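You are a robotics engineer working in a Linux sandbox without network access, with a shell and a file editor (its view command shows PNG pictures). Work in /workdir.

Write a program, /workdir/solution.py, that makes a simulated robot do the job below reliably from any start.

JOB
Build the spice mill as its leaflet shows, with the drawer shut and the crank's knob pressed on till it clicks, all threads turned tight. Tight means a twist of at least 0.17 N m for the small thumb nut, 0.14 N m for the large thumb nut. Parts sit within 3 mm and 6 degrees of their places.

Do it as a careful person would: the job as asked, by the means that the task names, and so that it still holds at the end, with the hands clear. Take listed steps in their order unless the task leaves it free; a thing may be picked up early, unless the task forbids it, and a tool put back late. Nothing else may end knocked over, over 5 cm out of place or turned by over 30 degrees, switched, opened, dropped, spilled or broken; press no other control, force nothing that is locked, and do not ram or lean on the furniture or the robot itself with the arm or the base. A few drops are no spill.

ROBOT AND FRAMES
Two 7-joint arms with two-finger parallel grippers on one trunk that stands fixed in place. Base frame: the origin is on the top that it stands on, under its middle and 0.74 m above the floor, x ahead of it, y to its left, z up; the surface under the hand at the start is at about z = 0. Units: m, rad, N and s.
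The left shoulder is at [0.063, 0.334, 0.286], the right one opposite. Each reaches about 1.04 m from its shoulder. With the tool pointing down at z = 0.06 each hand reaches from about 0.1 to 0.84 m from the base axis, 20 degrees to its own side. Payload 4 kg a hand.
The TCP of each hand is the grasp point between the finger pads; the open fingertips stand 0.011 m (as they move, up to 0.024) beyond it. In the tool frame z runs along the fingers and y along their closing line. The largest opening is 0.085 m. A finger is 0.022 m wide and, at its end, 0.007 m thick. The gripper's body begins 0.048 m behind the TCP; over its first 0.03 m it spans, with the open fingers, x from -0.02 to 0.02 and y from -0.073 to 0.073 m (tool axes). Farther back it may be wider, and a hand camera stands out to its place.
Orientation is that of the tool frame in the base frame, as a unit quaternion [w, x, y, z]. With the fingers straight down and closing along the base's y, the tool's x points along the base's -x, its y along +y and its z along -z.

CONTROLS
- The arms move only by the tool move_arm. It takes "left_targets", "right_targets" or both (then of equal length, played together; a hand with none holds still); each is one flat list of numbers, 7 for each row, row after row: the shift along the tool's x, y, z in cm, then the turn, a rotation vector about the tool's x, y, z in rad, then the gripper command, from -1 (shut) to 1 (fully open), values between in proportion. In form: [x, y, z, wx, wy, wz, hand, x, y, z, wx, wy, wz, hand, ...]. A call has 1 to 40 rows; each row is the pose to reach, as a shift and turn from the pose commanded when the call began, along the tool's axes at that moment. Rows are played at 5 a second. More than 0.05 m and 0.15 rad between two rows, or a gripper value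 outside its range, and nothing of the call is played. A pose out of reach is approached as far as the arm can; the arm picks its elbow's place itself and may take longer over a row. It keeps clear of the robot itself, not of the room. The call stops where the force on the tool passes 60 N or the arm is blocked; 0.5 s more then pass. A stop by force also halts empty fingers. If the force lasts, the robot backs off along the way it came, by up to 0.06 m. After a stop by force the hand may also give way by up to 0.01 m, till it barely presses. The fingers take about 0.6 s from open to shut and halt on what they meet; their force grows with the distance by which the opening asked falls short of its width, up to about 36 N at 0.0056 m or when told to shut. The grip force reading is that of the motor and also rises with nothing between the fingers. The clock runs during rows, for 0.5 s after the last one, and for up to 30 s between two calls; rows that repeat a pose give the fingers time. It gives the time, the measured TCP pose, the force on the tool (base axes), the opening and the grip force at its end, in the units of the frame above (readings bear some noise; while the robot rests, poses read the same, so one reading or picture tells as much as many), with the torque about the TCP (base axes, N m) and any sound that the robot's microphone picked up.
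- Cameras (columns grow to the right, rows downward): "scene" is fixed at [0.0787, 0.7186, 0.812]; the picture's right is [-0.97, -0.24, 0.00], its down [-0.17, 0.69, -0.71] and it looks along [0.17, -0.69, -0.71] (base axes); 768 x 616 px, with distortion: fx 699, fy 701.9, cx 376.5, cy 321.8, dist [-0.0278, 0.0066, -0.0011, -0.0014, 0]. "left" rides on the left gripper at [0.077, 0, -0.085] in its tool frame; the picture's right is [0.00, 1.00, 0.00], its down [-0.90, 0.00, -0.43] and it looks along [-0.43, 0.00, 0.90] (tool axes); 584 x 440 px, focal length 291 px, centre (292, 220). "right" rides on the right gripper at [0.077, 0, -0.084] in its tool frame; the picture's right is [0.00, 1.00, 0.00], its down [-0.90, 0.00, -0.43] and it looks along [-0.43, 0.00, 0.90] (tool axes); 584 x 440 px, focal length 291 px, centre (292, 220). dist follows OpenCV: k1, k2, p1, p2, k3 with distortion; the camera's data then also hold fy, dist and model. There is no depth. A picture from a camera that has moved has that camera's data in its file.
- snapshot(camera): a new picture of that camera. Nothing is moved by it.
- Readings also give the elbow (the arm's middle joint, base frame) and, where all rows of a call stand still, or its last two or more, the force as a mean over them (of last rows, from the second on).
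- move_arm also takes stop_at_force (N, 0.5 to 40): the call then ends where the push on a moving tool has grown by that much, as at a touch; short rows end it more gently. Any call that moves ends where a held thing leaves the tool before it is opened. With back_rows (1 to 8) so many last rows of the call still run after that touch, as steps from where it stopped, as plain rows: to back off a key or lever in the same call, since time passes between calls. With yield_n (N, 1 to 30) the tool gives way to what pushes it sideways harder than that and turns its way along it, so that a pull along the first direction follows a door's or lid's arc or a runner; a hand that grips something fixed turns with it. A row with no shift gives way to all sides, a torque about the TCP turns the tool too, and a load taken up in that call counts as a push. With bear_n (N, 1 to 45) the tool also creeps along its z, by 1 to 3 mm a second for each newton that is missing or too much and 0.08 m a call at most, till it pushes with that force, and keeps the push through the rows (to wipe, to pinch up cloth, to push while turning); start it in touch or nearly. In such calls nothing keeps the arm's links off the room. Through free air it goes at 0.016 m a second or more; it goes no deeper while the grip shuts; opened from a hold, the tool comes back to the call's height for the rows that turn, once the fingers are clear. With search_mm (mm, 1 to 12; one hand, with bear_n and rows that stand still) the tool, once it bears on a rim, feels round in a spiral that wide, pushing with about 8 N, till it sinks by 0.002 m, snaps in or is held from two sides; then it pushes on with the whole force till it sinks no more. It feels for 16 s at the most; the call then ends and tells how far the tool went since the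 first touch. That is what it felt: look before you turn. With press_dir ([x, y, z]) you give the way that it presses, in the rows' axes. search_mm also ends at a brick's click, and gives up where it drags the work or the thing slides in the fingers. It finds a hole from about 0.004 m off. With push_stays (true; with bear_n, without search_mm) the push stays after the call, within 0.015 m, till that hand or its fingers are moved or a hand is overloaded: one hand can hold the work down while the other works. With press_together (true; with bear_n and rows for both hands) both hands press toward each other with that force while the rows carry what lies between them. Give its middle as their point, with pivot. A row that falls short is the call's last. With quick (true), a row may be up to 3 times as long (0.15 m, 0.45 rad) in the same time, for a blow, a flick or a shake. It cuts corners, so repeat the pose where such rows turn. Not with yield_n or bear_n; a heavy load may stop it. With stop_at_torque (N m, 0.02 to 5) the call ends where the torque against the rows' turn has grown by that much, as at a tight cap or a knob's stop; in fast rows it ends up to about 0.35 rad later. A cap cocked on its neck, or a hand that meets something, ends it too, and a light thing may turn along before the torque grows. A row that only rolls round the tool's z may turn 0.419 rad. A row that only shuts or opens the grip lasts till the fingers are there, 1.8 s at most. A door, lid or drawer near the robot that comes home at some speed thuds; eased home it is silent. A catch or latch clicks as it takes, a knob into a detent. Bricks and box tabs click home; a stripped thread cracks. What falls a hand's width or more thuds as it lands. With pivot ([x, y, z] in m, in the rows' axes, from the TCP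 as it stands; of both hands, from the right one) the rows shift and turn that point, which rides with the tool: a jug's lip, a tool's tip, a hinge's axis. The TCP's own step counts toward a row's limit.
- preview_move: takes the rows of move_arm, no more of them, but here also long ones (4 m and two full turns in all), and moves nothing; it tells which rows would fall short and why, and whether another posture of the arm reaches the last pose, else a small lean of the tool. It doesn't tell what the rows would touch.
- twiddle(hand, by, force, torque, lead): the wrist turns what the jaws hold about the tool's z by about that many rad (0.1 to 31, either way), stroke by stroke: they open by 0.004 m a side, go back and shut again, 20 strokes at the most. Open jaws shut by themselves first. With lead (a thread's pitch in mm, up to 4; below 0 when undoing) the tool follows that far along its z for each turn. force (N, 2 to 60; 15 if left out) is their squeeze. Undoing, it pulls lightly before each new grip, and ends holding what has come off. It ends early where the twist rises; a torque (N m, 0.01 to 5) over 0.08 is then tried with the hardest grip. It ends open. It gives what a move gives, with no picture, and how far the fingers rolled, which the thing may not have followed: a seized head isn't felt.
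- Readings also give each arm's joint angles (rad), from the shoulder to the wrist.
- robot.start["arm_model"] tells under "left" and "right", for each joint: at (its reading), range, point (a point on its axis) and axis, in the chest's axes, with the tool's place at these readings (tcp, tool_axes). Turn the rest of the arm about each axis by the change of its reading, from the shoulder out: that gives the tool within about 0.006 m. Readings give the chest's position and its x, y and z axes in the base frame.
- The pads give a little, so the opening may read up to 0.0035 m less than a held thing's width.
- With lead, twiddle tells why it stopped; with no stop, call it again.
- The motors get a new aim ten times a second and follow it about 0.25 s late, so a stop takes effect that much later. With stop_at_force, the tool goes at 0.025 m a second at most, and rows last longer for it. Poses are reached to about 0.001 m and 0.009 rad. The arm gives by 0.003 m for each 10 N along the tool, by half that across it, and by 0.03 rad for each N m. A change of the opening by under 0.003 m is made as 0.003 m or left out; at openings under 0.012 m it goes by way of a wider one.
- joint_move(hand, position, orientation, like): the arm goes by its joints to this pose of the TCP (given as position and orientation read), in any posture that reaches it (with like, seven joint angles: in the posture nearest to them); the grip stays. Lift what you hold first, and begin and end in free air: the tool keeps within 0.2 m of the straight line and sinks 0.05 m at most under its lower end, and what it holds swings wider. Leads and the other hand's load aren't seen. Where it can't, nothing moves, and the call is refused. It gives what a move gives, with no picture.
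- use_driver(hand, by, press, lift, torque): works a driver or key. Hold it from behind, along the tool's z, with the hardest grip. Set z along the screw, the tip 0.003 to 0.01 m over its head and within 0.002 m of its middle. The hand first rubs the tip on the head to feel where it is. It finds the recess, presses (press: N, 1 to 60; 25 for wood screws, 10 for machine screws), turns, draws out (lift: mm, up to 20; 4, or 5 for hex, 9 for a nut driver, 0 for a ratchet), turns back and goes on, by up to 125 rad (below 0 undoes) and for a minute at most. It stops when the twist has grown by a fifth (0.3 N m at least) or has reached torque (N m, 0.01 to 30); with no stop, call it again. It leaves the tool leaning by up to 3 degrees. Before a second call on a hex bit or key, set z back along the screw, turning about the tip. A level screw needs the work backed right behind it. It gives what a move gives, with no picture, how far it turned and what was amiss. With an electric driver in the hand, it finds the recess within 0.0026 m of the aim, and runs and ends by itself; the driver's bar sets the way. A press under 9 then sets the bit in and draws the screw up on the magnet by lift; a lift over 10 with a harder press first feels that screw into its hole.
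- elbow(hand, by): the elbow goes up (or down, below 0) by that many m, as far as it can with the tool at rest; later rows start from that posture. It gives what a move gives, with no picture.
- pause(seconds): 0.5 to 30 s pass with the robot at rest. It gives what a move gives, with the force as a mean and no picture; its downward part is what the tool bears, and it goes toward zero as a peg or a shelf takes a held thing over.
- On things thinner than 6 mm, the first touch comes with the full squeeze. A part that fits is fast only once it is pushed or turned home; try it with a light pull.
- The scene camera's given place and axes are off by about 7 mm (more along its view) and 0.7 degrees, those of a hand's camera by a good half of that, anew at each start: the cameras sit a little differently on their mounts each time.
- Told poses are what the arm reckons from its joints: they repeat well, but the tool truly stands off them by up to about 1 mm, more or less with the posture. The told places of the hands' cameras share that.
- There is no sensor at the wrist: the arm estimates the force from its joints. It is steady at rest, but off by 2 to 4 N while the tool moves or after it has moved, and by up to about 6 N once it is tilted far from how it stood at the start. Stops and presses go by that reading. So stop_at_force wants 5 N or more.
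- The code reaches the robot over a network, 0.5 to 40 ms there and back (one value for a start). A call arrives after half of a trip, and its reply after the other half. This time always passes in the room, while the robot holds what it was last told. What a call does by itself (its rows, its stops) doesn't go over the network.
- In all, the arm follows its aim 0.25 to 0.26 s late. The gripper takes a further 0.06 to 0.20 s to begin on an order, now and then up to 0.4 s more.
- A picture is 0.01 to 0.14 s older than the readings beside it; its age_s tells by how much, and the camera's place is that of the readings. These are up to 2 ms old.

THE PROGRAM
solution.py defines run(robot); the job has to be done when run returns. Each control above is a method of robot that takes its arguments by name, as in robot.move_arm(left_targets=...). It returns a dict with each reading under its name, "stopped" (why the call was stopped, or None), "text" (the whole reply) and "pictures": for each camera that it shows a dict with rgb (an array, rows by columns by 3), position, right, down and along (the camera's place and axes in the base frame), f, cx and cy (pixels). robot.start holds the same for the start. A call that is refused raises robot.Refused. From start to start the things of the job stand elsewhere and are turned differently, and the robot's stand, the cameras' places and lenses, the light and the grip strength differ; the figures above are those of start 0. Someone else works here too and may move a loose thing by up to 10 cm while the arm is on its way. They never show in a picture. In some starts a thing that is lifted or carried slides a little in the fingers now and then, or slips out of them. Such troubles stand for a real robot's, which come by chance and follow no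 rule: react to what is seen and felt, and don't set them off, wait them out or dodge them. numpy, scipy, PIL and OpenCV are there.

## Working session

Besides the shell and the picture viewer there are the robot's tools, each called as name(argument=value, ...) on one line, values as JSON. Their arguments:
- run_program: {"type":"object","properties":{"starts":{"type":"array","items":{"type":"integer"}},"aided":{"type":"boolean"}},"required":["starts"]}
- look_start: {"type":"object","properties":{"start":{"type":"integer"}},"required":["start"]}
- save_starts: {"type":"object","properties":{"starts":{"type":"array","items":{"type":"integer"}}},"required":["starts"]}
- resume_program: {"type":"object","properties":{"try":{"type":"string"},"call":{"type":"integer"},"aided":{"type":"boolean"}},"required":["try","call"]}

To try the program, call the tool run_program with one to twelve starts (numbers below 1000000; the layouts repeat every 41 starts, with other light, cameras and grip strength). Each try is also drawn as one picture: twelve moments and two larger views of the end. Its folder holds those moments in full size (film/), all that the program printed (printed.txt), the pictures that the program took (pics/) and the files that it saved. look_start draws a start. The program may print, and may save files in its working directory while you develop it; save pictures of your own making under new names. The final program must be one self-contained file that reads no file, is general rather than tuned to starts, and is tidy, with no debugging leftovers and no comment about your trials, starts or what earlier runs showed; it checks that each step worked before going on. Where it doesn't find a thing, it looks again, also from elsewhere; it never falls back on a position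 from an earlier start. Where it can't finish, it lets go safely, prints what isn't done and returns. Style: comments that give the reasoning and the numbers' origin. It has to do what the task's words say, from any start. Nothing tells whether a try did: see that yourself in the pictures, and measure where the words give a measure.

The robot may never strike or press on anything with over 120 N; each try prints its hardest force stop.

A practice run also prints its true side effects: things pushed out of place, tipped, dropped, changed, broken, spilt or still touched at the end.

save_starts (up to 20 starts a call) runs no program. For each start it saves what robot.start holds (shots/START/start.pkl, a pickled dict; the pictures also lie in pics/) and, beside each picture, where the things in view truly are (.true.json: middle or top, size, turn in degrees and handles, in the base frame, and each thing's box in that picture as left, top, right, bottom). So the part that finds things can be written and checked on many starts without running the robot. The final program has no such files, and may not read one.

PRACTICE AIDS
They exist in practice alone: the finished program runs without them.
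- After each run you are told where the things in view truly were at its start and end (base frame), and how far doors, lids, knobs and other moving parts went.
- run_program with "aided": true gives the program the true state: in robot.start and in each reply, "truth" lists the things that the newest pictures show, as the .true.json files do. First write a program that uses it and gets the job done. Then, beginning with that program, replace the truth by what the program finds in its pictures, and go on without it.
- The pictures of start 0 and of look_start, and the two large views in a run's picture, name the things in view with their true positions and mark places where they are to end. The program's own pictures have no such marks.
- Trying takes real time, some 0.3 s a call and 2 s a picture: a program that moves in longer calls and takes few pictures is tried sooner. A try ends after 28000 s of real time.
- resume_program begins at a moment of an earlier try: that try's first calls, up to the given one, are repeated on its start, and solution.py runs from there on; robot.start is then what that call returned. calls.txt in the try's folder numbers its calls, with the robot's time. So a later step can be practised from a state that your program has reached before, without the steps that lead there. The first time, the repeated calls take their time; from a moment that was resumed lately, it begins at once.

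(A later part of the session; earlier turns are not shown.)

```bash
cd /workdir && sed -n 172,245p src/70_job.py; cat src/40_scene.py
```

```text
        arm, scene, part, grasp = self.arm, self.scene, move.part, move.grasp
        arm.jump(move.way_in[0])
        arm.opening = grasp.hold.opening
        above = grasp.tool.at_height(min(grasp.tool.p[2] + self.LOOK, move.way_in[-1].p[2]))
        arm.move(move.way_in + glide(move.way_in[-1], above))
        view = self.look()
        scene.review(view, part)
        quality, pose = scene.refit(part, [view])
        if quality < SEEN:
            part.state = Part.LOST
            part.refuted.append(part.middle)
            part.failed.append(grasp.tool)
            return False
        if part.kind.turns == 0 and abs(pose.R[2, 2]) > 0.9:
            pose = Pose(pose.p, part.pose.R)
        tool, part.pose = pose * part.pose.inverse() * grasp.tool, pose
        arm.move([tool.at_height(above.p[2])])
        if arm.feel(tool, 10):
            raise Mishap('the fingers met something on their way down')
        arm.jaws(0)
        if not grasp.hold.least < arm.gap < grasp.hold.width + 1.5 * MM:
            raise Mishap('the jaws did not close on the part as they should')
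        part.state, part.over = Part.HELD, None
        self.held = arm.pose.inverse() * tool * grasp.held
        self.held.p[1] = grasp.held.p[1]        # the jaws have centred it
        self.lift(0.02)
        return True

    def lift(self, height):
        self.arm.follow(glide(self.arm.aim, self.arm.aim.raised(height), 0.01))

    def holding(self):
        """The held part's pose now."""
        if self.arm.gap < self.move.grasp.hold.least:
            raise Slip('the jaws are empty')
        return self.arm.pose * self.held

    def take_aim(self, goal):
        """Hover with the part at `goal`, and see whether it has slid or swung in the fingers."""
        kind, others = self.move.part.kind, self.scene.things()
        self.arm.move([goal * self.held.inverse()])
        view, pose = self.look(), self.holding()
        side, middle = view.tool.R[:, 1], pose(kind.middle)
        pads = view.tool((fingertip(view.gap) - 5 * MM) * UP)
        # Its weight can swing it about the closing line, but only if its middle is well off that.
        lever = np.cross(middle - pads, -UP) @ side
        axis = side * np.sign(lever) * (abs(lever) > 0.015)
        swings = [pose.turned(angle * axis, pads) for angle in np.arange(0, 0.25, 0.03)]
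        slides = -UP * np.arange(0, 10 * MM, MM)[:, None]
        scores = np.array([scan(kind, swung, slides, [view], [view.open]) for swung in swings])
        i, j = np.unravel_index(scores.argmax(), scores.shape)
        # A part that looks 0.3 mm smaller than its model seems farther off. So the fit may also
        # move it along the line of sight, and sideways by the picture's error, but of all that
        # only the slide and the swing are believed.
        free = freedoms([2 * MM * UP, 0.3 * MM / kind.radius * (middle - view.eye.p),
                         0.5 * MM * np.cross(side, UP), 0.3 * MM * side])
        free = np.vstack([free, 0.03 * np.r_[np.cross(axis, middle - pads), axis]])
        fits = [fit(kind, start, [view], others, free, (3, 2, 1.5))
                for start in (pose, swings[i].shifted(slides[j]))]
        plain, moved = (match(kind, found, [view], others)[0] for found in fits)
        found = fits[int(moved > plain + 0.05)]
        change = np.r_[found(kind.middle) - middle, rot_vector(found.R @ pose.R.T)]
        slide, *_, swing = np.linalg.lstsq(free.T, change, rcond=None)[0] * (2 * MM, 0, 0, 0, 0.03)
        # The hand's own reckoning is good to 0.5 mm; the picture only counts where it is far off that.
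        if max(plain, moved) > SEEN:
            pose = pose.turned(swing * (swing > 0.035) * axis, pads).raised(slide * (slide < -2.3 * MM))
            self.held = view.tool.inverse() * pose

    def feed(self, seat, goal):
        """Move the held part on to `goal`: slowly where it can catch, feeling round if it does.

        Says whether something stopped it in the last stretch.
        """
        arm, start, way = self.arm, self.arm.aim, seat.way(self.scene)

# ---------------------------------------------------------------- the scene

class Trouble(Exception):
    """Something that keeps the job from going on."""


class Part(Thing):
    """A part of the mill. It is LOOSE on some top, LOST from sight, HELD or MOUNTED."""

    LOOSE, LOST, HELD, MOUNTED = range(4)

    def __init__(self, kind, pose, state=LOOSE):
        super().__init__(kind, pose)
        self.kind, self.state = kind, state
        self.fell = False       # it may then lie on its side, or on the mill
        self.over = None        # the seat over which it last left the hand: it may be on that
        self.failed = []        # the tool's poses at grasps that went wrong
        self.refuted = []       # places where a closer look didn't bear it out
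        self.missed = False     # it was looked for everywhere, in vain


SEEN = 0.4      # a `match` from here on means that the thing is there; wrong ones stay near 0.3
DOUBT = 0.15    # what a match has to be better by where there is a reason to doubt it
FELT = 0.25     # enough where the hand has felt the thing go on; an empty seat stays under 0.2
LAID_OUT = 0.43     # how far to the mill's left its parts lie; beyond is a kit with the same nuts


class Scene:
    """What is known about the table: the mill, the room round it and the parts."""

    def __init__(self):
        self.camera = Camera()
        self.mill = self.leaflet = self.counter = None
        self.parts = [Part(kind, None, Part.LOST) for kind in KINDS for _ in range(kind.count)]
        self.crank = next(part for part in self.parts if part.kind is CRANK)
        self.strays = []        # corners of things on the table that aren't the mill's

    def things(self, *but):
        present = [p for p in self.parts if p.state in (Part.LOOSE, Part.MOUNTED)]
        return [t for t in [self.mill, self.leaflet] + present if t and t not in but]

    def loose(self, *but):
        return [p for p in self.parts if p.state == Part.LOOSE and p not in but]

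    def masks(self, views, *but):
        """In each picture, where no known thing is."""
        bodies = [body for thing in self.things(*but) for body in thing.bodies]
        return [view.without(bodies, 1) for view in views]

    def zone(self, left):
        """The table (x range, y range), up to `left` beyond the mill on that side."""
        return (0, self.wall), (self.counter + 0.015, self.mill.pose.p[1] + left)

    @property
    def wall(self):
        """The leaflet's top nearly touches the wall."""
        return self.leaflet.bodies[0][:, 0].max()

    @property
    def crank_swing(self):
        """How far the mounted crank is turned from pointing to the right, along the mill."""
        return wrap(self.crank.pose.yaw - self.mill.pose.yaw + PI / 2)

    def find_mill(self, view):
        """Look for the mill in one picture, before the camera is calibrated."""
        ahead = view.project(level_shifts(0.2, 0.01) + (0.3, -0.15, 0))
        ahead = ahead[look_up(view.open, ahead) > 0]
        if len(ahead) < 200:
            return False
        self.camera.table = np.median(look_up(tint(view.smooth), ahead), axis=0)
        places = spots('walnut', DECK, 0.05, ((0.15, 0.6), (-0.8, 0.4)), [view], [view.open], most=3)
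        starts = [[Pose(place, rot_z(yaw)) for yaw in spread(0.24, 0.04)] for place in places]
        fits = best_fits(MILL, starts, level_shifts(0.045, 0.003), [view], [view.open], [])
        if fits and fits[0][0] > SEEN:
            self.mill = Thing(MILL, fits[0][1])
        return self.mill is not None

    def calibrate(self, views):
        """Find how the camera truly sits, and the mill's exact place, from pictures all round.

        The mount is off by some 5 mm and half a degree. The pads, being near, give away its
        shift; with that known, the mill seen from opposite sides gives its tilt.
        """
        shifts = np.array(list(itertools.product(spread(8, 1), spread(8, 1), spread(16, 1)))) * MM
        scores = sum(scan(PAD_SIDES, view.tool, shifts @ view.told.R.T, [view],
                          [np.ones_like(view.open)]) for view in views[-4:])
        self.camera.fix[:3] -= shifts[scores.argmax()]
        for view in views:
            view.refresh()
        starts = [[self.mill.pose.turned(yaw * UP) for yaw in spread(0.03, 0.01)]]
        fits = best_fits(MILL, starts, level_shifts(0.02, 0.001), views,
                         [view.open for view in views], [])
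        if not fits:
            return False

        def eye(view, x):
            return view.told * Pose().nudged(self.camera.fix + x[:6])

        def mill(x):
            return fits[0][1].nudged([x[6], x[7], 0, 0, 0, x[8]])

        def pad_sight(view):
            return view, PAD_SIDES, [], np.r_[0:6, 9:12], lambda x: (
                eye(view, x), view.tool * Pose(x[9:12]))

        def mill_sight(view, k):    # with a small shift of its own, for the arm's reckoning
            return view, MILL, [], np.r_[0:9, k:k + 3], lambda x: (
                eye(view, x).shifted(x[k:k + 3]), mill(x))

        sights = [pad_sight(view) for view in views[-4:]]
        sights += [mill_sight(view, 12 + 3 * i) for i, view in enumerate(views)]
        doubt = np.r_[[2 * MM] * 3, [0.007] * 3, 3 * MM, 3 * MM, 0.02, [0.1 * MM] * 3,
                      [0.3 * MM] * 3 * len(views)]
        x = adjust(sights, doubt, (6, 5, 4, 4, 3, 3, 2, 2, 1.5, 1.5))
        self.mill.pose, self.camera.fix, self.camera.slack = mill(x), self.camera.fix + x[:6], 2
        for view in views:
            view.refresh()
        return match(MILL, self.mill.pose, views, [])[0] > SEEN

    def find_room(self, views):
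        """Find the leaflet behind the mill and the counter to its right."""
        mill, masks = self.mill.pose, self.masks(views)
        starts = [[mill * Pose((0.18, y, 0), rot_z(yaw)) for yaw in spread(0.24, 0.015)]
                  for y in spread(0.14, 0.14)]
        leaflets = best_fits(LEAFLET, starts, level_shifts(0.072, 0.004), views, masks, [self.mill])
        starts = [[mill * Pose((0, -0.42, 0), rot_z(yaw)) for yaw in spread(0.24, 0.015)]]
        across = spread(0.2, 0.002)[:, None] * mill.R[:, 1]
        counters = best_fits(COUNTER_EDGE, starts, across, views, masks, [self.mill])
        if not (leaflets and counters and min(leaflets[0][0], counters[0][0]) > 0.25):
            return False
        self.leaflet = Thing(LEAFLET, leaflets[0][1])
        self.counter = counters[0][1](COUNTER_EDGE.points)[:, 1].max()
        return True

    def search(self, part, views, zone, floor=0.0):
        """The best place for a part in these pictures, on a top at `floor`: (quality, pose)."""
        kind, fits = part.kind, []
        others = self.things(part)
        masks = self.masks(views, part, *([self.mill] if floor else []))
        for tilt in kind.tilts if part.fell else kind.tilts[:1]:
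            rest = kind.resting(tilt).raised(floor)
            main = rest(kind.solids[0].points)
            size = min(np.ptp(main[:, 0]), np.ptp(main[:, 1])) / 2
            # Yaws are tried so closely that the outline's ends move by 6 mm from one to the next.
            turns = kind.turns if abs(np.sin(tilt)) < 0.5 else 1
            steps = int(np.ceil(2 * PI * norm(rest(kind.points)[:, :2]).max() / 0.006))
            yaws = headings(steps // turns) / turns if turns else [0]
            offset = main.mean(0) * (1, 1, 0)
            places = spots(kind.solids[0].finish, np.percentile(main[:, 2], 70), size, zone, views,
                           masks, most=50 if len(yaws) > 10 else 120)
            starts = [[Pose(place - rot_z(yaw) @ offset, rot_z(yaw)) * rest for yaw in yaws]
                      for place in places]
            fits += best_fits(kind, starts, level_shifts(SPOT, 0.0025), views, masks, others,
                              most=8, allowed=lambda pose: self.could_be(part, pose))
        fits = [(quality - DOUBT * sum(norm(pose(kind.middle) - place) < 0.02 for place in part.refuted), pose)
                for quality, pose in fits]
        return max(fits, key=lambda found: found[0], default=(0, None))

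    def could_be(self, part, pose):
        """Whether this place is free of other things, those of the other kit included."""
        there = Thing(part.kind, pose)
        kit = [stray for stray in self.strays if stray[:, 1].max() > self.zone(LAID_OUT)[1][1]]
        behind = self.leaflet.pose.inverse()(there.middle)
        return not (behind[0] > -5 * MM and abs(behind[1]) < 0.21
                    or any(overlap(there, other) for other in self.things(part, self.leaflet))
                    or any(norm((there.middle - stray)[:, :2]).min() < 5 * MM for stray in kit))

    def refit(self, part, views):
        """The part's exact pose, if it is within a few millimetres of its last: (quality, pose)."""
        fits = best_fits(part.kind, [[part.pose]], level_shifts(8 * MM, MM), views,
                         [view.open for view in views], self.things(part), reaches=(4, 3, 2, 1.5))
        return fits[0] if fits else (0, None)

    def along_seat(self, part, seat, views, shape=None):
        """The best place for a part on the way to its seat, on the rod or stud: (quality, pose)."""
        kind, way, home = shape or part.kind, seat.way(self), seat.pose(self)
        shifts = -way * np.arange(-2 * MM, seat.catches.max() + 2 * MM, MM)[:, None]
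        others = self.things(part)
        masks = [view.open for view in views]
        poses = [home.turned(yaw * UP) for yaw in spread(0.1 * (kind is CRANK), 0.025)]
        scores = np.array([scan(kind, pose, shifts, views, masks) for pose in poses])
        free = freedoms([3 * MM * way] + [0.5 * MM * axis for axis in np.eye(3)], [0.04 * UP])
        fits = []
        for j in {scores.max(0).argmax(), 2}:      # the likeliest place, and the seat itself
            pose = fit(kind, poses[scores[:, j].argmax()].shifted(shifts[j]), views, others, free, (3, 2, 1.5))
            quality, shown = match(kind, pose, views, others)
            fits.append((quality * min(1, shown / 0.3) - seat.decoy, pose))
        return max(fits, key=lambda found: found[0])

    def locate(self, part, views, zone, least=SEEN):
        """Look for a part in these pictures; says whether it was found."""
        found = [self.search(part, views, zone)]
        if part.fell:
            mounted = [p for p in self.parts if p.state == Part.MOUNTED]
            floors = [DECK] + [p.pose(p.kind.solids[i].points)[:, 2].max()
                               for p in mounted for kind, i in ((HOPPER, 1), (LID, 0)) if p.kind is kind]
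            x, y, _ = self.mill.pose.p
            for floor in floors:    # the mill's many edges make for chance matches
                quality, pose = self.search(part, views, ((x - 0.045, x + 0.045), (y - 0.095, y + 0.095)), floor)
                found.append((quality - DOUBT, pose))
        if part.over:
            quality, pose = self.along_seat(part, part.over, views)
            found.append((quality + DOUBT * (quality > SEEN), pose))
        quality, pose = max(found, key=lambda found: found[0])
        if quality > least:
            part.pose, part.state = pose, Part.LOOSE
        return quality > least

    def review(self, view, *but):
        """Strike off loose parts whose place is in plain sight and empty: they have been moved."""
        for part in self.loose(*but):
            if view.faces(part.middle, 0) and norm(part.middle - view.eye.p) < 0.5:
                outline = view.outline(part.kind, part.pose, self.things(part))
                if outline.share > 0.9 and look_up(view.colours['table'], outline.pixels).mean() > 0.8:
                    part.state = Part.LOST

    def find_strays(self, views):
        """Mark where no picture shows bare table although no known thing is there."""
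        step, margin = 4 * MM, 10
        cells = np.stack(np.meshgrid(*(np.arange(*ends, step) for ends in self.zone(0.6)), [0]), -1)[:, :, 0]
        shown, bare = np.zeros((2, *cells.shape[:2]), bool)
        for view, mask in zip(views, self.masks(views)):
            pixels = view.project(cells)
            here = look_up(cv2.erode(mask, disc(margin)), pixels) > 0
            shown, bare = shown | here, bare | (look_up(view.colours['table'], pixels) > 0.5)
        covered = cv2.morphologyEx((shown & ~bare).astype('u1'), cv2.MORPH_OPEN, disc(2))
        count, labels = cv2.connectedComponents(covered)
        self.strays = [cells[labels == i] + 35 * MM * UP for i in range(1, count)]


def overlap(a, b):
    """Whether two things would take up the same room, by more than 1.5 mm."""
    for one, other in ((a, b), (b, a)):
        probes = np.vstack([body.mean(0) + share * (body - body.mean(0))
                            for body in one.bodies for share in (0, 0.5, 0.9)])
        probes = other.pose.inverse()(probes)
        for solid in other.shape.solids:
            if (probes @ solid.planes[:, :3].T + solid.planes[:, 3]).max(1).min() < -1.5 * MM:
                return True
    return False
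```

```bash
cd /workdir && grep -n "MOVE washer seat cost 1.67" runs/031_start5/log.txt; n=$(grep -n "MOVE washer seat cost 1.67" runs/031_start5/log.txt | cut -d: -f1); sed -n "$n,+40p" runs/031_start5/log.txt | cut -c1-330
```

```text
502:MOVE washer seat cost 1.67 hold 22.0 from [251.6, 213.8, 26.3] yaw -1.028 lean 0.800 to [345.0, 36.2, 125.9] yaw -1.572 lean -0.771
MOVE washer seat cost 1.67 hold 22.0 from [251.6, 213.8, 26.3] yaw -1.028 lean 0.800 to [345.0, 36.2, 125.9] yaw -1.572 lean -0.771
  367 t890.1 joint_move {'hand': 'right', 'like': [1.17, 0.63, 0.0, 1.03, -0.0, 1.49, 0.95]} [279.5, 184.7, 290.0] yaw -1.027 lean 0.001 F[-2.2, -0.4, 3.0] g85.1 q[1.1, 0.6, -0.1, 1.0, 0.0, 1.5, 0.9]  
  368 t893.6 move_arm  [251.8, 213.6, 86.3] yaw -1.029 lean 0.800 n15 err [0.2, -0.2, 0.0] 0.005 F[-1.6, -4.9, 0.0] g33.9 q[0.5, 0.9, -0.5, 1.8, -0.9, 0.5, 2.1]  
  369 PIC
refit washer q 0.87 moved [-0.4, 0.2, 0.0] 0.013 
  370 t894.6 move_arm  [251.2, 213.7, 86.3] yaw -1.039 lean 0.795 n2 err [0.2, -0.2, 0.0] 0.007 F[-0.5, -4.2, 1.2] g33.9 q[0.5, 0.9, -0.5, 1.8, -0.9, 0.4, 2.1]  
  371 t898.1 move_arm {'stop_at_force': 10} [251.1, 214.1, 26.2] yaw -1.040 lean 0.794 n15 err [0.1, 0.2, -0.1] 0.007 F[0.1, -3.7, 0.0] g33.9 q[0.5, 1.1, -0.6, 1.8, -0.9, 0.3, 2.2]  
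  372 t899.0 move_arm  [251.3, 214.2, 26.4] yaw -1.040 lean 0.794 n1 err [0.3, 0.3, 0.1] 0.007 F[0.1, -3.8, 0.6] g22.0 q[0.5, 1.1, -0.6, 1.8, -0.9, 0.3, 2.2]  
  373 t899.9 move_arm  [251.3, 213.5, 46.3] yaw -1.038 lean 0.794 n2 err [0.3, -0.4, 0.0] 0.007 F[1.0, -3.7, 1.0] g22.0 q[0.5, 1.0, -0.6, 1.8, -0.9, 0.4, 2.2]  
  374 t905.4 move_arm  [345.0, 36.3, 174.8] yaw -1.572 lean -0.766 n25 err [-0.0, 0.1, -1.1] 0.008 F[1.5, -2.4, 2.6] g22.0 q[1.1, 1.0, 0.1, 0.9, 0.3, 1.9, 0.5]  
  375 t906.3 move_arm  [345.4, 36.1, 156.7] yaw -1.574 lean -0.779 n2 err [0.4, -0.2, -0.1] 0.004 F[-1.2, -0.9, 1.8] g22.0 q[1.1, 1.0, 0.1, 0.9, 0.3, 1.9, 0.5]  
  376 PIC
take_aim shift [0, 0, 0] slid [0.2, 0.1, -0.0] turn [0.006, -0.001, -0.001] 
  377 t911.0 move_arm {'stop_at_force': 7} [345.3, 36.8, 131.9] yaw -1.574 lean -0.779 n24 err [0.5, 0.6, 6.5] 0.004 F[1.2, 0.2, 3.6] g22.0 q[1.1, 1.1, 0.1, 1.0, 0.3, 1.8, 0.5]  TOUCH stopped in row 20 
  378 t928.0 move_arm {'bear_n': 9, 'press_dir': [0.7, 0.0, 0.71], 'search_mm': 2} [345.2, 36.7, 130.8] yaw -1.556 lean -0.777 n8 err [-0.1, -0.1, -1.1] 0.019 F[-6.0, -1.1, 12.1] g22.0 q[1.1, 1.1, 0.1, 1.0, 0.3, 1.8, 0.5]   || right joints allow a turn about the tool's z of: [4.189, -2.967] the right tool went since the first to
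STIR
  379 t932.0 move_arm {'bear_n': 7, 'press_dir': [0.7, 0.01, 0.71]} [345.6, 36.6, 131.3] yaw -1.570 lean -0.774 n17 err [0.4, -0.1, 0.5] 0.016 F[-2.4, 0.9, 7.0] g22.0 q[1.1, 1.1, 0.1, 1.0, 0.3, 1.8, 0.4]   || right joints allow a turn about the tool's z of: [4.189, -2.967]
  380 t935.5 move_arm {'stop_at_force': 40} [345.4, 39.4, 127.4] yaw -1.575 lean -0.785 n15 err [-0.2, 2.8, 18.5] 0.013 F[-7.2, -0.2, 41.4] g21.7 q[1.1, 1.1, 0.1, 0.9, 0.3, 1.8, 0.4]  
  381 t936.2 move_arm  [345.4, 39.4, 127.5] yaw -1.578 lean -0.784 n1 err [-0.0, 0.0, 0.1] 0.005 F[-3.0, 0.2, 5.6] g21.7 q[1.1, 1.1, 0.1, 0.9, 0.3, 1.8, 0.4]  
let_go [0.5, 81.1, 112.3] yaw -1.578 up [-0.001, 0.007, 1.0]
  382 t937.5 move_arm  [345.3, 39.6, 127.8] yaw -1.575 lean -0.782 n1 err [-0.1, 0.2, 0.4] 0.004 F[-0.4, -2.2, 3.3] g33.6 q[1.1, 1.1, 0.1, 0.9, 0.3, 1.8, 0.4]  
  383 t938.4 move_arm  [347.2, 37.4, 146.3] yaw -1.578 lean -0.791 n2 err [1.8, -2.0, -1.1] 0.007 F[0.7, -1.5, 4.4] g33.6 q[1.1, 1.1, 0.1, 0.9, 0.3, 1.9, 0.5]  
  384 t939.3 move_arm  [345.7, 40.2, 177.4] yaw -1.577 lean -0.782 n2 err [0.3, 0.8, 0.0] 0.005 F[-0.5, 0.5, 2.5] g33.6 q[1.1, 1.0, 0.1, 0.9, 0.3, 1.9, 0.5]  
  385 PIC
along_seat washer q 0.76 off [0.0, 0.2, -0.8] yaw 0.000 
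==== 10 place small thumb nut call 385 t 939
  386 t941.9 move_arm  [345.8, 40.8, 256.1] yaw -1.573 lean -0.773 n11 err [0.1, 0.6, -21.3] 0.773 F[-0.4, -1.4, 1.8] g33.6 q[1.4, 1.0, 0.7, 0.8, -0.0, 2.0, 0.8]  
MISHAP Mishap: the hand fell short
  387 t942.7 move_arm  [346.2, 40.5, 258.9] yaw -1.573 lean -0.772 n10 err [0.4, -0.3, -97.2] 0.772 F[-0.7, 0.0, 1.8] g33.6 q[1.3, 1.0, 0.7, 0.8, -0.0, 2.1, 0.8]  
MISHAP Mishap: the hand fell short
  388 t943.4 move_arm  [345.1, 40.1, 261.5] yaw -1.570 lean -0.773 n10 err [-1.1, -0.4, -97.4] 0.773 F[-0.7, -0.7, 3.7] g33.6 q[1.3, 1.0, 0.7, 0.8, -0.0, 2.0, 0.8]  
MISHAP Mishap: the hand fell short
  389 t944.2 move_arm  [345.4, 39.9, 263.9] yaw -1.571 lean -0.772 n10 err [0.3, -0.2, -97.6] 0.772 F[-0.2, -0.7, 2.9] g33.6 q[1.3, 1.0, 0.7, 0.8, -0.0, 2.1, 0.8]  
MISHAP Mishap: the hand fell short
  390 t944.9 move_arm  [345.4, 39.6, 267.1] yaw -1.569 lean -0.762 n10 err [0.0, -0.3, -96.8] 0.762 F[-0.3, 0.0, 1.7] g33.6 q[1.3, 1.0, 0.7, 0.8, -0.0, 2.1, 0.8]  
MISHAP Mishap: the hand fell short
  391 t945.7 move_arm  [345.3, 39.9, 270.3] yaw -1.563 lean -0.762 n10 err [-0.1, 0.3, -96.8] 0.762 F[-0.7, -0.2, 2.4] g33.6 q[1.4, 1.0, 0.7, 0.8, -0.0, 2.0, 0.8]  
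MISHAP Mishap: the hand fell short
  392 t946.4 move_arm  [345.2, 39.5, 272.8] yaw -1.563 lean -0.762 n10 err [-0.1, -0.4, -97.5] 0.763 F[-0.6, -0.7, 2.6] g33.6 q[1.4, 1.0, 0.7, 0.8, 0.0, 2.1, 0.8]  
MISHAP Mishap: the hand fell short
  393 t947.2 move_arm  [345.7, 39.4, 276.7] yaw -1.562 lean -0.751 n10 err [0.5, -0.1, -96.1] 0.752 F[-0.3, -1.6, 3.6] g33.6 q[1.4, 1.0, 0.7, 0.8, -0.0, 2.1, 0.8]  
```

```bash
cd /workdir && cat src/50_plan.py
```

```text
# ---------------------------------------------------------------- reach
# The right arm does all the work. Its link lengths are those of robot.start['arm_model'].

SHOULDER = vec(0.06, -0.33, 0.286)
UPPER_ARM, FOREARM, HAND = 0.421, 0.314, 0.31


def posture(tool, shoulder=SHOULDER):
    """The joint angles that reach a pose with the elbow up; None if one is near its end.

    The wrist also has to stay off the shoulder's axis, and may be nearly straight only while it
    isn't twisted: else joints would whirl. Swung past 1.47 rad, the arm would near the mast.
    """
    reach = tool.p - HAND * tool.R[:, 2] - shoulder
    out, span = np.hypot(*reach[:2]), norm(reach)
    swing = np.arctan2(reach[1], reach[0])
    if not (0.252 < span < 0.72 and out > 0.14 and (swing < 1.47 or out < 0.24)):
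        return None
    bend = np.arccos((span ** 2 - UPPER_ARM ** 2 - FOREARM ** 2) / (2 * UPPER_ARM * FOREARM))
    lift = np.arctan2(out, reach[2]) - np.arctan2(FOREARM * np.sin(bend),
                                                  UPPER_ARM + FOREARM * np.cos(bend))
    wrist = (rot_z(swing) @ rot_y(lift + bend)).T @ tool.R
    twist, tip = -np.arctan2(wrist[1, 2], wrist[0, 2]), np.arccos(np.clip(wrist[2, 2], -1, 1))
    roll = np.arctan2(wrist[2, 1], wrist[2, 0])
    if abs(twist) < np.clip(6 * tip, 0.3, 2.2) and 0.03 < tip < 1.95 and abs(roll) < 2.92:
        return vec(swing, lift, 0, bend, twist, tip, roll)
    return None


def reachable(poses):
    """Whether the arm can go through these poses, without a joint leaping from one to the next."""
    joints = [posture(tool) for tool in poses]
    return all(q is not None for q in joints) and np.abs(np.diff(joints, axis=0)).max(initial=0) < 0.6


def glide(a, b, step=0.04, long_way=False):
    """Poses from a to b, a row apart; a level closing line stays level."""
    angles = angles_of(a)
    turn = wrap(angles_of(b) - angles)
    turn[0] -= long_way * np.copysign(2 * PI, turn[0])
    n = int(max(norm(b.p - a.p) / step, norm(turn) / 0.13) - 0.01) + 1
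    return [tool_pose(a.p + s * (b.p - a.p), *(angles + s * turn)) for s in np.arange(1, n + 1) / n]


def upright(tool):
    return tool_pose(tool.p, tool.yaw)


def hub(scene, tool, hang=0.0):
    """The nearest pose over the table's open middle, where the hand may turn and cross.

    It is clear of the arms' columns, the leaflet and the counter, and so high that a load which
    hangs `hang` under the TCP passes 4 cm over the finished mill.
    """
    x = np.clip(tool.p[0], 0.28, 0.45)
    side = np.sqrt(0.56 ** 2 - (x - SHOULDER[0]) ** 2)
    y = np.clip(tool.p[1], max(scene.counter + 0.12, SHOULDER[1] - side), SHOULDER[1] + side)
    # A leaning hand has its wrist farther out, and may have to come nearer to the shoulder.
    hubs = [Pose((x, SHOULDER[1] + share * (y - SHOULDER[1]), max(0.29, 0.25 + hang)), tool.R)
            for share in (1, 0.85, 0.7, 0.5)]
    return next((pose for pose in hubs if reachable([pose])), hubs[0])


def ways_up(scene, tool, hang=0.0):
    """Ways to the hub, best first: straight up as far as the arm's reach allows, then over.

    Each begins at the top of its rise. A step aside there leads round a column.
    """
    top = hub(scene, tool, hang)
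    for aside, height in itertools.product((0, -0.05, 0.05), (0.2, 0.14, 0.09, 0.05, 0.02)):
        risen = tool.at_height(min(tool.p[2] + height, top.p[2]))
        via = risen.shifted((0, aside, 0))
        path = [risen] + bool(aside) * glide(risen, via) + glide(via, top)
        if reachable(glide(tool, risen) + path):
            yield path


# ---------------------------------------------------------------- room to move

NEAR = 12 * MM      # what is farther off than this doesn't count


class Obstacle:
    """A convex body with all that lies under it: a hand clear of that can also come from above."""

    def __init__(self, points, owner=None):
        shadow = np.vstack([points, points * (1, 1, 0) - UP])
        self.planes, self.owner = Solid(shadow).planes, owner
        self.low, self.high = shadow.min(0) - NEAR, shadow.max(0) + NEAR

    def clearance(self, points):
        points = points[points[:, 2] < self.high[2]]
        points = points[((points > self.low) & (points < self.high)).all(1)]
        return (points @ self.planes[:, :3].T + self.planes[:, 3]).max(1).min(initial=NEAR)


def furniture(scene):
    """The robot's own columns and camera mast, the wall, the counter and what stands on it."""
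    wall, counter = scene.wall / MM, scene.counter / MM
    return [circle(50, 700, 60, -330), circle(60, 900, 60, 330), circle(55, 110), circle(30, 900),
            box((wall, 2000), (-2000, 2000), [900]), box((-500, 2000), (-2000, counter), [172]),
            box((-500, 2000), (-2000, counter - 60), [420])]


class Grasp:
    """A pose at which the jaws close on a part, and how the part then sits in the hand."""

    def __init__(self, hold, at, floor, yaw, lean, aside, part_pose):
        # A leaning pad dips one corner. That corner goes to `floor`, and the point `aside` from
        # the tip's middle toward it goes over `at`, so that a low part is still well covered.
        tool = tool_pose((0, 0, 0), yaw, lean)
        anchor = tool(vec(-np.sign(lean) * aside, 0, fingertip(hold.width)))
        height = floor + (PAD_HALF - aside) * abs(np.sin(lean))
        self.hold, self.tool = hold, tool.shifted(vec(at[0], at[1], height) - anchor)
        self.held = self.tool.inverse() * part_pose


LEANS = (0, 0.25, -0.25, 0.45, -0.45, 0.65, -0.65, 0.8, -0.8)
MOST_LEAN = 1       # beyond this the hand's body or its camera would meet the table


def grasps(kind, pose):
    """All ways to take a part that rests at `pose`."""
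    bottom, axis = pose(kind.points)[:, 2].min(), pose.R[:, 2]
    if axis[2] > 0.9:
        return [Grasp(hold, pose(hold.at), bottom + hold.floor, yaw, lean,
                      min(6, 14 * abs(lean)) * MM, pose)
                for hold in kind.holds for lean in LEANS
                for yaw in (headings(24) if hold.sides is None else pose.yaw + hold.sides)]
    # A part is turned over about the closing line, so that line has to be its y axis. Of a round
    # part that stands on its head, any level line can count as that.
    lying, found = axis[2] > -0.9, []
    if lying:
        readings = [pose] + kind.reversible * [pose * Pose(kind.height * UP, rot_y(PI))]
    else:
        readings = [pose.turned(yaw * UP) for yaw in headings(12)]
    for reading in readings:
        at = reading(kind.waist.at)
        floor = max(bottom + kind.waist.floor, at[2] - PAD_HALF)
        found += [Grasp(kind.waist, at, floor, yaw, lean, min(11 if lying else 6, 14 * abs(lean)) * MM,
                        reading) for yaw in reading.yaw + headings(2) for lean in LEANS + (0.92, -0.92)]
    return found


def tight_grasps(kind, pose, square_to):
    """Rough ways to take a part that is hemmed in, with little play and up to 8 mm off the pads' middle.

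    A lying part is taken at any angle: the jaws turn it straight as they close.
    """
    points, axis, found = pose(kind.points), pose.R[:, 2], []
    bottom, at = points[:, 2].min(), pose(kind.middle)
    for yaw, offset in itertools.product(square_to + headings(36), spread(8 * MM, 4 * MM)):
        if abs(axis[2]) > 0.9:
            holds = [(hold.width, pose(hold.at), hold.floor) for hold in kind.holds if hold.sides is None]
        else:
            width = np.ptp(points @ heading(yaw + PI / 2))
            holds = [(width, at, max(1.5 * MM, at[2] - bottom - under))
                     for under in (PAD_HALF, 4 * MM) if width < 0.07]
        askew = abs(axis @ heading(yaw) * axis @ heading(yaw + PI / 2))
        for width, middle, floor in holds:
            hold = Hold(width / MM, 0, spare=3, cost=2 * askew + 0.5 * bool(offset), rough=True)
            found += [Grasp(hold, middle + offset * heading(yaw), bottom + floor, yaw, lean, 0, pose)
                      for lean in LEANS]
    return found


class Move:
    """A plan to take a part by `grasp` to the pose `goal`, on a seat or on the table."""

    def __init__(self, part, grasp, goal, seat, cost, blockers):
        self.part, self.grasp, self.goal, self.seat = part, grasp, goal, seat
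        self.cost, self.blockers = cost, blockers
        self.way_in = self.way_over = None

    @property
    def tool(self):
        return self.goal * self.grasp.held.inverse()

    @property
    def room(self):
        """Points all over the hand and its load, at both ends of the move."""
        hand = gripper(self.grasp.hold.opening).points
        return np.vstack([self.grasp.tool(hand), self.tool(hand), self.goal(self.part.kind.filling)])


class Planner:
    """Weighs the ways to move one part among all the other things."""

    BLOCKED = 10    # the cost of a loose part that would have to be put aside first

    def __init__(self, scene, part=None):
        self.scene, self.part, self.known, self.ways = scene, part, {}, {}
        self.obstacles = [Obstacle(body, thing) for thing in scene.things(part) for body in thing.bodies]
        self.obstacles += [Obstacle(body) for body in furniture(scene)]
        self.obstacles += [Obstacle(stray, 'stray') for stray in scene.strays]
        self.lows, self.highs = np.array([(o.low, o.high) for o in self.obstacles]).transpose(1, 0, 2)
        self.mill = [scene.mill] + [p for p in scene.parts if p.state == Part.MOUNTED]
        self.loose = scene.loose(part)

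    def near(self, points):
        """(owner, clearance) of each obstacle near these points."""
        close = ((self.lows < points.max(0)) & (self.highs > points.min(0))).all(1)
        return [(o.owner, o.clearance(points)) for o in itertools.compress(self.obstacles, close)]

    def judge(self, spares):
        """(cost, loose parts in the way) from (owner, room to spare) pairs."""
        blockers = {owner for owner, spare in spares if spare < 0 and owner in self.loose}
        if any(spare < 0 and owner not in blockers and owner != 'stray' for owner, spare in spares):
            return np.inf, set()
        tightness = max((np.clip(1 - spare / (8 * MM), 0, 2) for _, spare in spares), default=0)
        return tightness + self.BLOCKED * len(blockers), blockers

    def hand_cost(self, tool, gap):
        """What it costs to have the hand here: (cost, loose parts in the way)."""
        key = (gap, *(tool.p / MM).round(), *tool.R.round(2).flat)
            self.known[key] = np.inf, set()
            joints, hand = posture(tool), gripper(gap)
            body = tool(hand.body)
            if joints is not None and body[:, 2].min() > 8 * MM:
                # The fingers have to work close to the mill, whose place is known best.
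                spares = [(owner, room - 2 * MM * (owner not in self.mill))
                          for owner, room in self.near(tool(hand.fingers))]
                spares += [(owner, room - 3 * MM) for owner, room in self.near(body)]
                cost, blockers = self.judge(spares)
                strain = 2 * max(abs(joints[6]) - 2.6, 0) + 2 * max(0.5 - joints[5], 0)
                # With the camera on the low side, it sees things at a grazing angle.
                lean = 0.5 * tilt_of(tool) + 0.3 * max(-lean_of(tool), 0)
                self.known[key] = cost + strain + lean, blockers

    def load_cost(self, pose):
        """What it costs to have the part here, leaving out the mill on which it is to go."""
        return self.judge([(owner, room - 2 * MM) for owner, room in self.near(pose(self.part.kind.filling))
                           if owner not in self.mill])

    def clear(self, tools, points):
        """Whether points that ride with the tool pass everything by 6 mm along a path."""
        return all(room > 6 * MM or owner == 'stray'
                   for tool in tools for owner, room in self.near(tool(points)))

    def way_up(self, tool, points, hang=0.0):
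        """The best of the `ways_up` on which these points are clear, or None."""
        return next((path for path in ways_up(self.scene, tool, hang) if self.clear(path[1:], points)), None)

    def way_in(self, tool, gap):
        """The poses from an upright hand at the hub down to over `tool`, or None."""
        path = self.way_up(tool, gripper(gap).points)
        turn = path and glide(path[-1], upright(path[-1]))
        return (path + turn)[::-1] if path and reachable(turn) else None

    def route(self, move):
        """Fill in the move's paths; says whether there are any."""
        grasp, load = move.grasp, move.grasp.held(self.part.kind.filling)
        points = np.vstack([gripper(grasp.hold.width).points, load])
        hang = max(-(load @ tool.R[2]).min() for tool in (grasp.tool, move.tool))
        if grasp not in self.ways:
            self.ways[grasp] = self.way_in(grasp.tool, grasp.hold.opening)
        move.way_in = self.ways[grasp]
        out = move.way_in and self.way_up(grasp.tool, points, hang)
        back = out and self.way_up(move.tool, points, hang)
        for long_way in (False, True) if back else ():
            across = glide(out[-1], back[-1], long_way=long_way)
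            if reachable(across) and self.clear(across, points):
                move.way_over = out + across + back[-2::-1]
                return True
        return False

    def moves(self, choice, goals, seat=None):
        """The moves by a grasp in `choice` to one of the (pose, cost) pairs in `goals`, best first."""
        part, found = self.part, []
        stages = seat.stages if seat else lambda goal: [goal]
        loads = [self.load_cost(stages(goal)[0]) for goal, _ in goals]
        for grasp in choice:
            hold, tool_at = grasp.hold, grasp.held.inverse()
            first = self.hand_cost(grasp.tool, hold.opening)
            if first[0] == np.inf:
                continue
            # A grasp that went wrong is the last to be tried again.
            shunned = 3 * sum(grasp.tool.angle_to(tool) < 0.5 for tool in part.failed)
            for (goal, extra), load in zip(goals, loads):
                tool = goal * tool_at
                if abs(tool.R[2, 1]) > 0.02 or abs(lean_of(tool)) > MOST_LEAN:
                    continue
                if not seat:        # a part that was stood up may have to drop the last bit
                    drop = max(0.0, 1.4 * MM - tool(gripper(hold.width).fingers)[:, 2].min())
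                    goal, extra = goal.raised(drop), extra + (drop / (8 * MM) if drop < 15 * MM else np.inf)
                elif not seat.allows(grasp, tool):
                    continue
                costs = [first, load] + [self.hand_cost(at * tool_at, hold.opening) for at in stages(goal)]
                cost = sum(c for c, _ in costs) + extra + hold.cost + shunned + 0.1 * abs(wrap(tool.yaw - grasp.tool.yaw))
                if cost < np.inf:
                    found.append(Move(part, grasp, goal, seat, cost, set().union(*(b for _, b in costs))))
        return sorted(found, key=lambda move: move.cost)

    def best(self, pose, goals, seat=None):
        """The best move for which there is a route, of the part at `pose` to one of the goals."""
        return next(filter(self.route, self.moves(grasps(self.part.kind, pose), goals, seat)[:300]), None)

    def to_seat(self, seat, pose=None):
        return self.best(pose or self.part.pose, [(goal, 0) for goal in seat.goals(self.scene)], seat)

    def free_places(self, shun):
        """The roomiest places on the table within easy reach, away from the points `shun`."""
        scene = self.scene
        places = level_shifts(0.36, 0.02) + scene.mill.pose.p
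        out = norm((places - SHOULDER)[:, :2])
        places = places[(np.abs(places[:, 0] - 0.36) < 0.16) & (out > 0.3) & (out < 0.6)
                        & (places[:, 1] > scene.counter + 0.1)]
        room = np.min([(places @ o.planes[:, :3].T + o.planes[:, 3]).max(1) for o in self.obstacles], axis=0)
        room = np.minimum(room, norm((places[:, None] - np.array(shun))[..., :2]).min(1) - 0.06)
        found = []
        while len(found) < 3:
            found.append(places[room.argmax()])
            room[norm(places - found[-1]) < 0.08] = -1
        return found

    def to_table(self, shun, seat=None, needed=()):
        """The best move to a free place.

        It is to be one from where the part can go on `seat`, or one that leaves the room free
        which is `needed` (as sets of points) for other moves.
        """
        kind, pose, goals = self.part.kind, self.part.pose, []
        for (rank, place), tilt, yaw in itertools.product(
                enumerate(self.free_places(shun)), kind.tilts, pose.yaw + headings(12)):
            goal = Pose(place, rot_z(yaw)) * kind.resting(tilt)
            in_the_way = any(Obstacle(goal(kind.points)).clearance(room) < 6 * MM for room in needed)
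            goals.append((goal, 0.2 * rank + 2 * abs(tilt - kind.tilts[0]) + 5 * in_the_way))
        troubles = self.weigh_ahead(self.moves(grasps(kind, pose), goals), seat, goals)
        if all(move.blockers for move in troubles):
            choice = sorted(tight_grasps(kind, pose, self.scene.mill.pose.yaw),
                            key=lambda grasp: self.hand_cost(grasp.tool, grasp.hold.opening)[0] + grasp.hold.cost)
            troubles.update(self.weigh_ahead(self.moves(choice[:60], goals), seat, goals))
        return min(troubles, key=troubles.get, default=None)

    def weigh_ahead(self, moves, seat, goals):
        """For the best of these moves to each goal, how much else has to be moved for the seat.

        That is 1 for each part in the way of this move or the next, and a half more if the next
        can only stand the part up.
        """
        kind, troubles = self.part.kind, {}
        standing = [(goal, cost) for goal, cost in goals if goal.R[2, 2] > 0.9]
        for move in moves:
            goal = move.goal
            stands = goal.R[2, 2] > 0.9
            axis = 0 if kind.turns and stands else 2        # only this axis tells two poses apart
            if any(norm(goal(kind.middle) - m.goal(kind.middle)) < 0.04
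                   and goal.R[:, axis] @ m.goal.R[:, axis] > 0.8 for m in troubles) or not self.route(move):
                continue
            onward = [self.to_seat(seat, goal) if seat else move]
            if not stands and (not onward[0] or onward[0].blockers - move.blockers):
                onward.append(self.best(goal, standing))
            troubles[move] = min((len(move.blockers | then.blockers) + i / 2 for i, then in enumerate(onward) if then),
                                 default=len(move.blockers) + 9 - goal.R[2, 2])
            if troubles[move] == len(move.blockers):
                break
        return troubles
```

```bash
cd /workdir && cat src/10_geometry.py | sed -n 1,130p; sed -n 386,388p runs/031_start5/calls.txt | cut -c1-600
```

```text
import contextlib
import itertools
from functools import cached_property, lru_cache

import cv2
import numpy as np
from scipy.spatial import ConvexHull
from scipy.spatial.transform import Rotation

PI = np.pi
MM = 0.001
UP = np.array([0.0, 0.0, 1.0])


# ---------------------------------------------------------------- geometry

def vec(*values):
    return np.array(values, float)


def norm(v):
    return np.linalg.norm(v, axis=-1)


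def wrap(angle, period=2 * PI):
    """The angle, brought into half a period either side of zero."""
    return (angle + period / 2) % period - period / 2


def spread(reach, step):
    """Evenly spaced values from -reach to reach, zero among them."""
    n = int(round(reach / step))
    return np.arange(-n, n + 1) * step


def headings(n):
    return np.arange(n) * 2 * PI / n


def heading(angle):
    return vec(np.cos(angle), np.sin(angle), 0)


def rot(rotation_vector):
    return cv2.Rodrigues(np.array(rotation_vector, float))[0]


def rot_vector(matrix):
    return Rotation.from_matrix(matrix).as_rotvec()


def rot_y(angle):
    return rot([0, angle, 0])


def rot_z(angle):
    return rot([0, 0, angle])


class Pose:
    """A rigid placement. `a * b` chains two, `a(points)` maps points into the outer frame."""

    def __init__(self, p=(0, 0, 0), R=None):
        self.p = np.array(p, float)
        self.R = np.eye(3) if R is None else R

    def __mul__(self, other):
        return Pose(self(other.p), self.R @ other.R)

    def __call__(self, points):
        return np.asarray(points, float) @ self.R.T + self.p

    def inverse(self):
        return Pose(-self.R.T @ self.p, self.R.T)

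    def shifted(self, by):
        return Pose(self.p + by, self.R)

    def raised(self, by):
        return self.shifted(by * UP)

    def at_height(self, z):
        return self.raised(z - self.p[2])

    def turned(self, rotation_vector, about=None):
        """Turned about an axis of the outer frame through `about` (default: its own origin)."""
        about = self.p if about is None else about
        turn = rot(rotation_vector)
        return Pose(about + turn @ (self.p - about), turn @ self.R)

    def nudged(self, six, about=None):
        """Shifted by the first three numbers and turned by the last three, in outer axes."""
        return self.turned(six[3:6], about).shifted(six[:3])

    def toward(self, other, share):
        turn = rot(share * rot_vector(self.R.T @ other.R))
        return Pose(self.p + share * (other.p - self.p), self.R @ turn)

    def angle_to(self, other):
        return norm(rot_vector(self.R.T @ other.R))

    @property
    def yaw(self):
        """Heading of the frame, read from its y axis: that stays level under a lean."""
        return np.arctan2(-self.R[0, 1], self.R[1, 1])


def tool_pose(p, yaw, lean=0.0, cant=0.0):
    """Fingers down, the camera looking toward `yaw`.

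    `lean` tips the tool about its closing line; above zero the camera goes to the upper side.
    `cant` tips the closing line itself, which only an empty hand can afford.
    """
    return Pose(p, rot_z(yaw) @ rot([cant, 0, 0]) @ rot_y(lean) @ np.diag([-1.0, 1.0, -1.0]))


def lean_of(tool):
    return np.arctan2(tool.R[2, 0], -tool.R[2, 2])


def angles_of(tool):
    return vec(tool.yaw, lean_of(tool), np.arcsin(tool.R[2, 1]))


def tilt_of(tool):
    return np.arccos(min(1, -tool.R[2, 2]))

386 941.9 s move_arm
387 942.7 s move_arm
388 943.4 s move_arm
```

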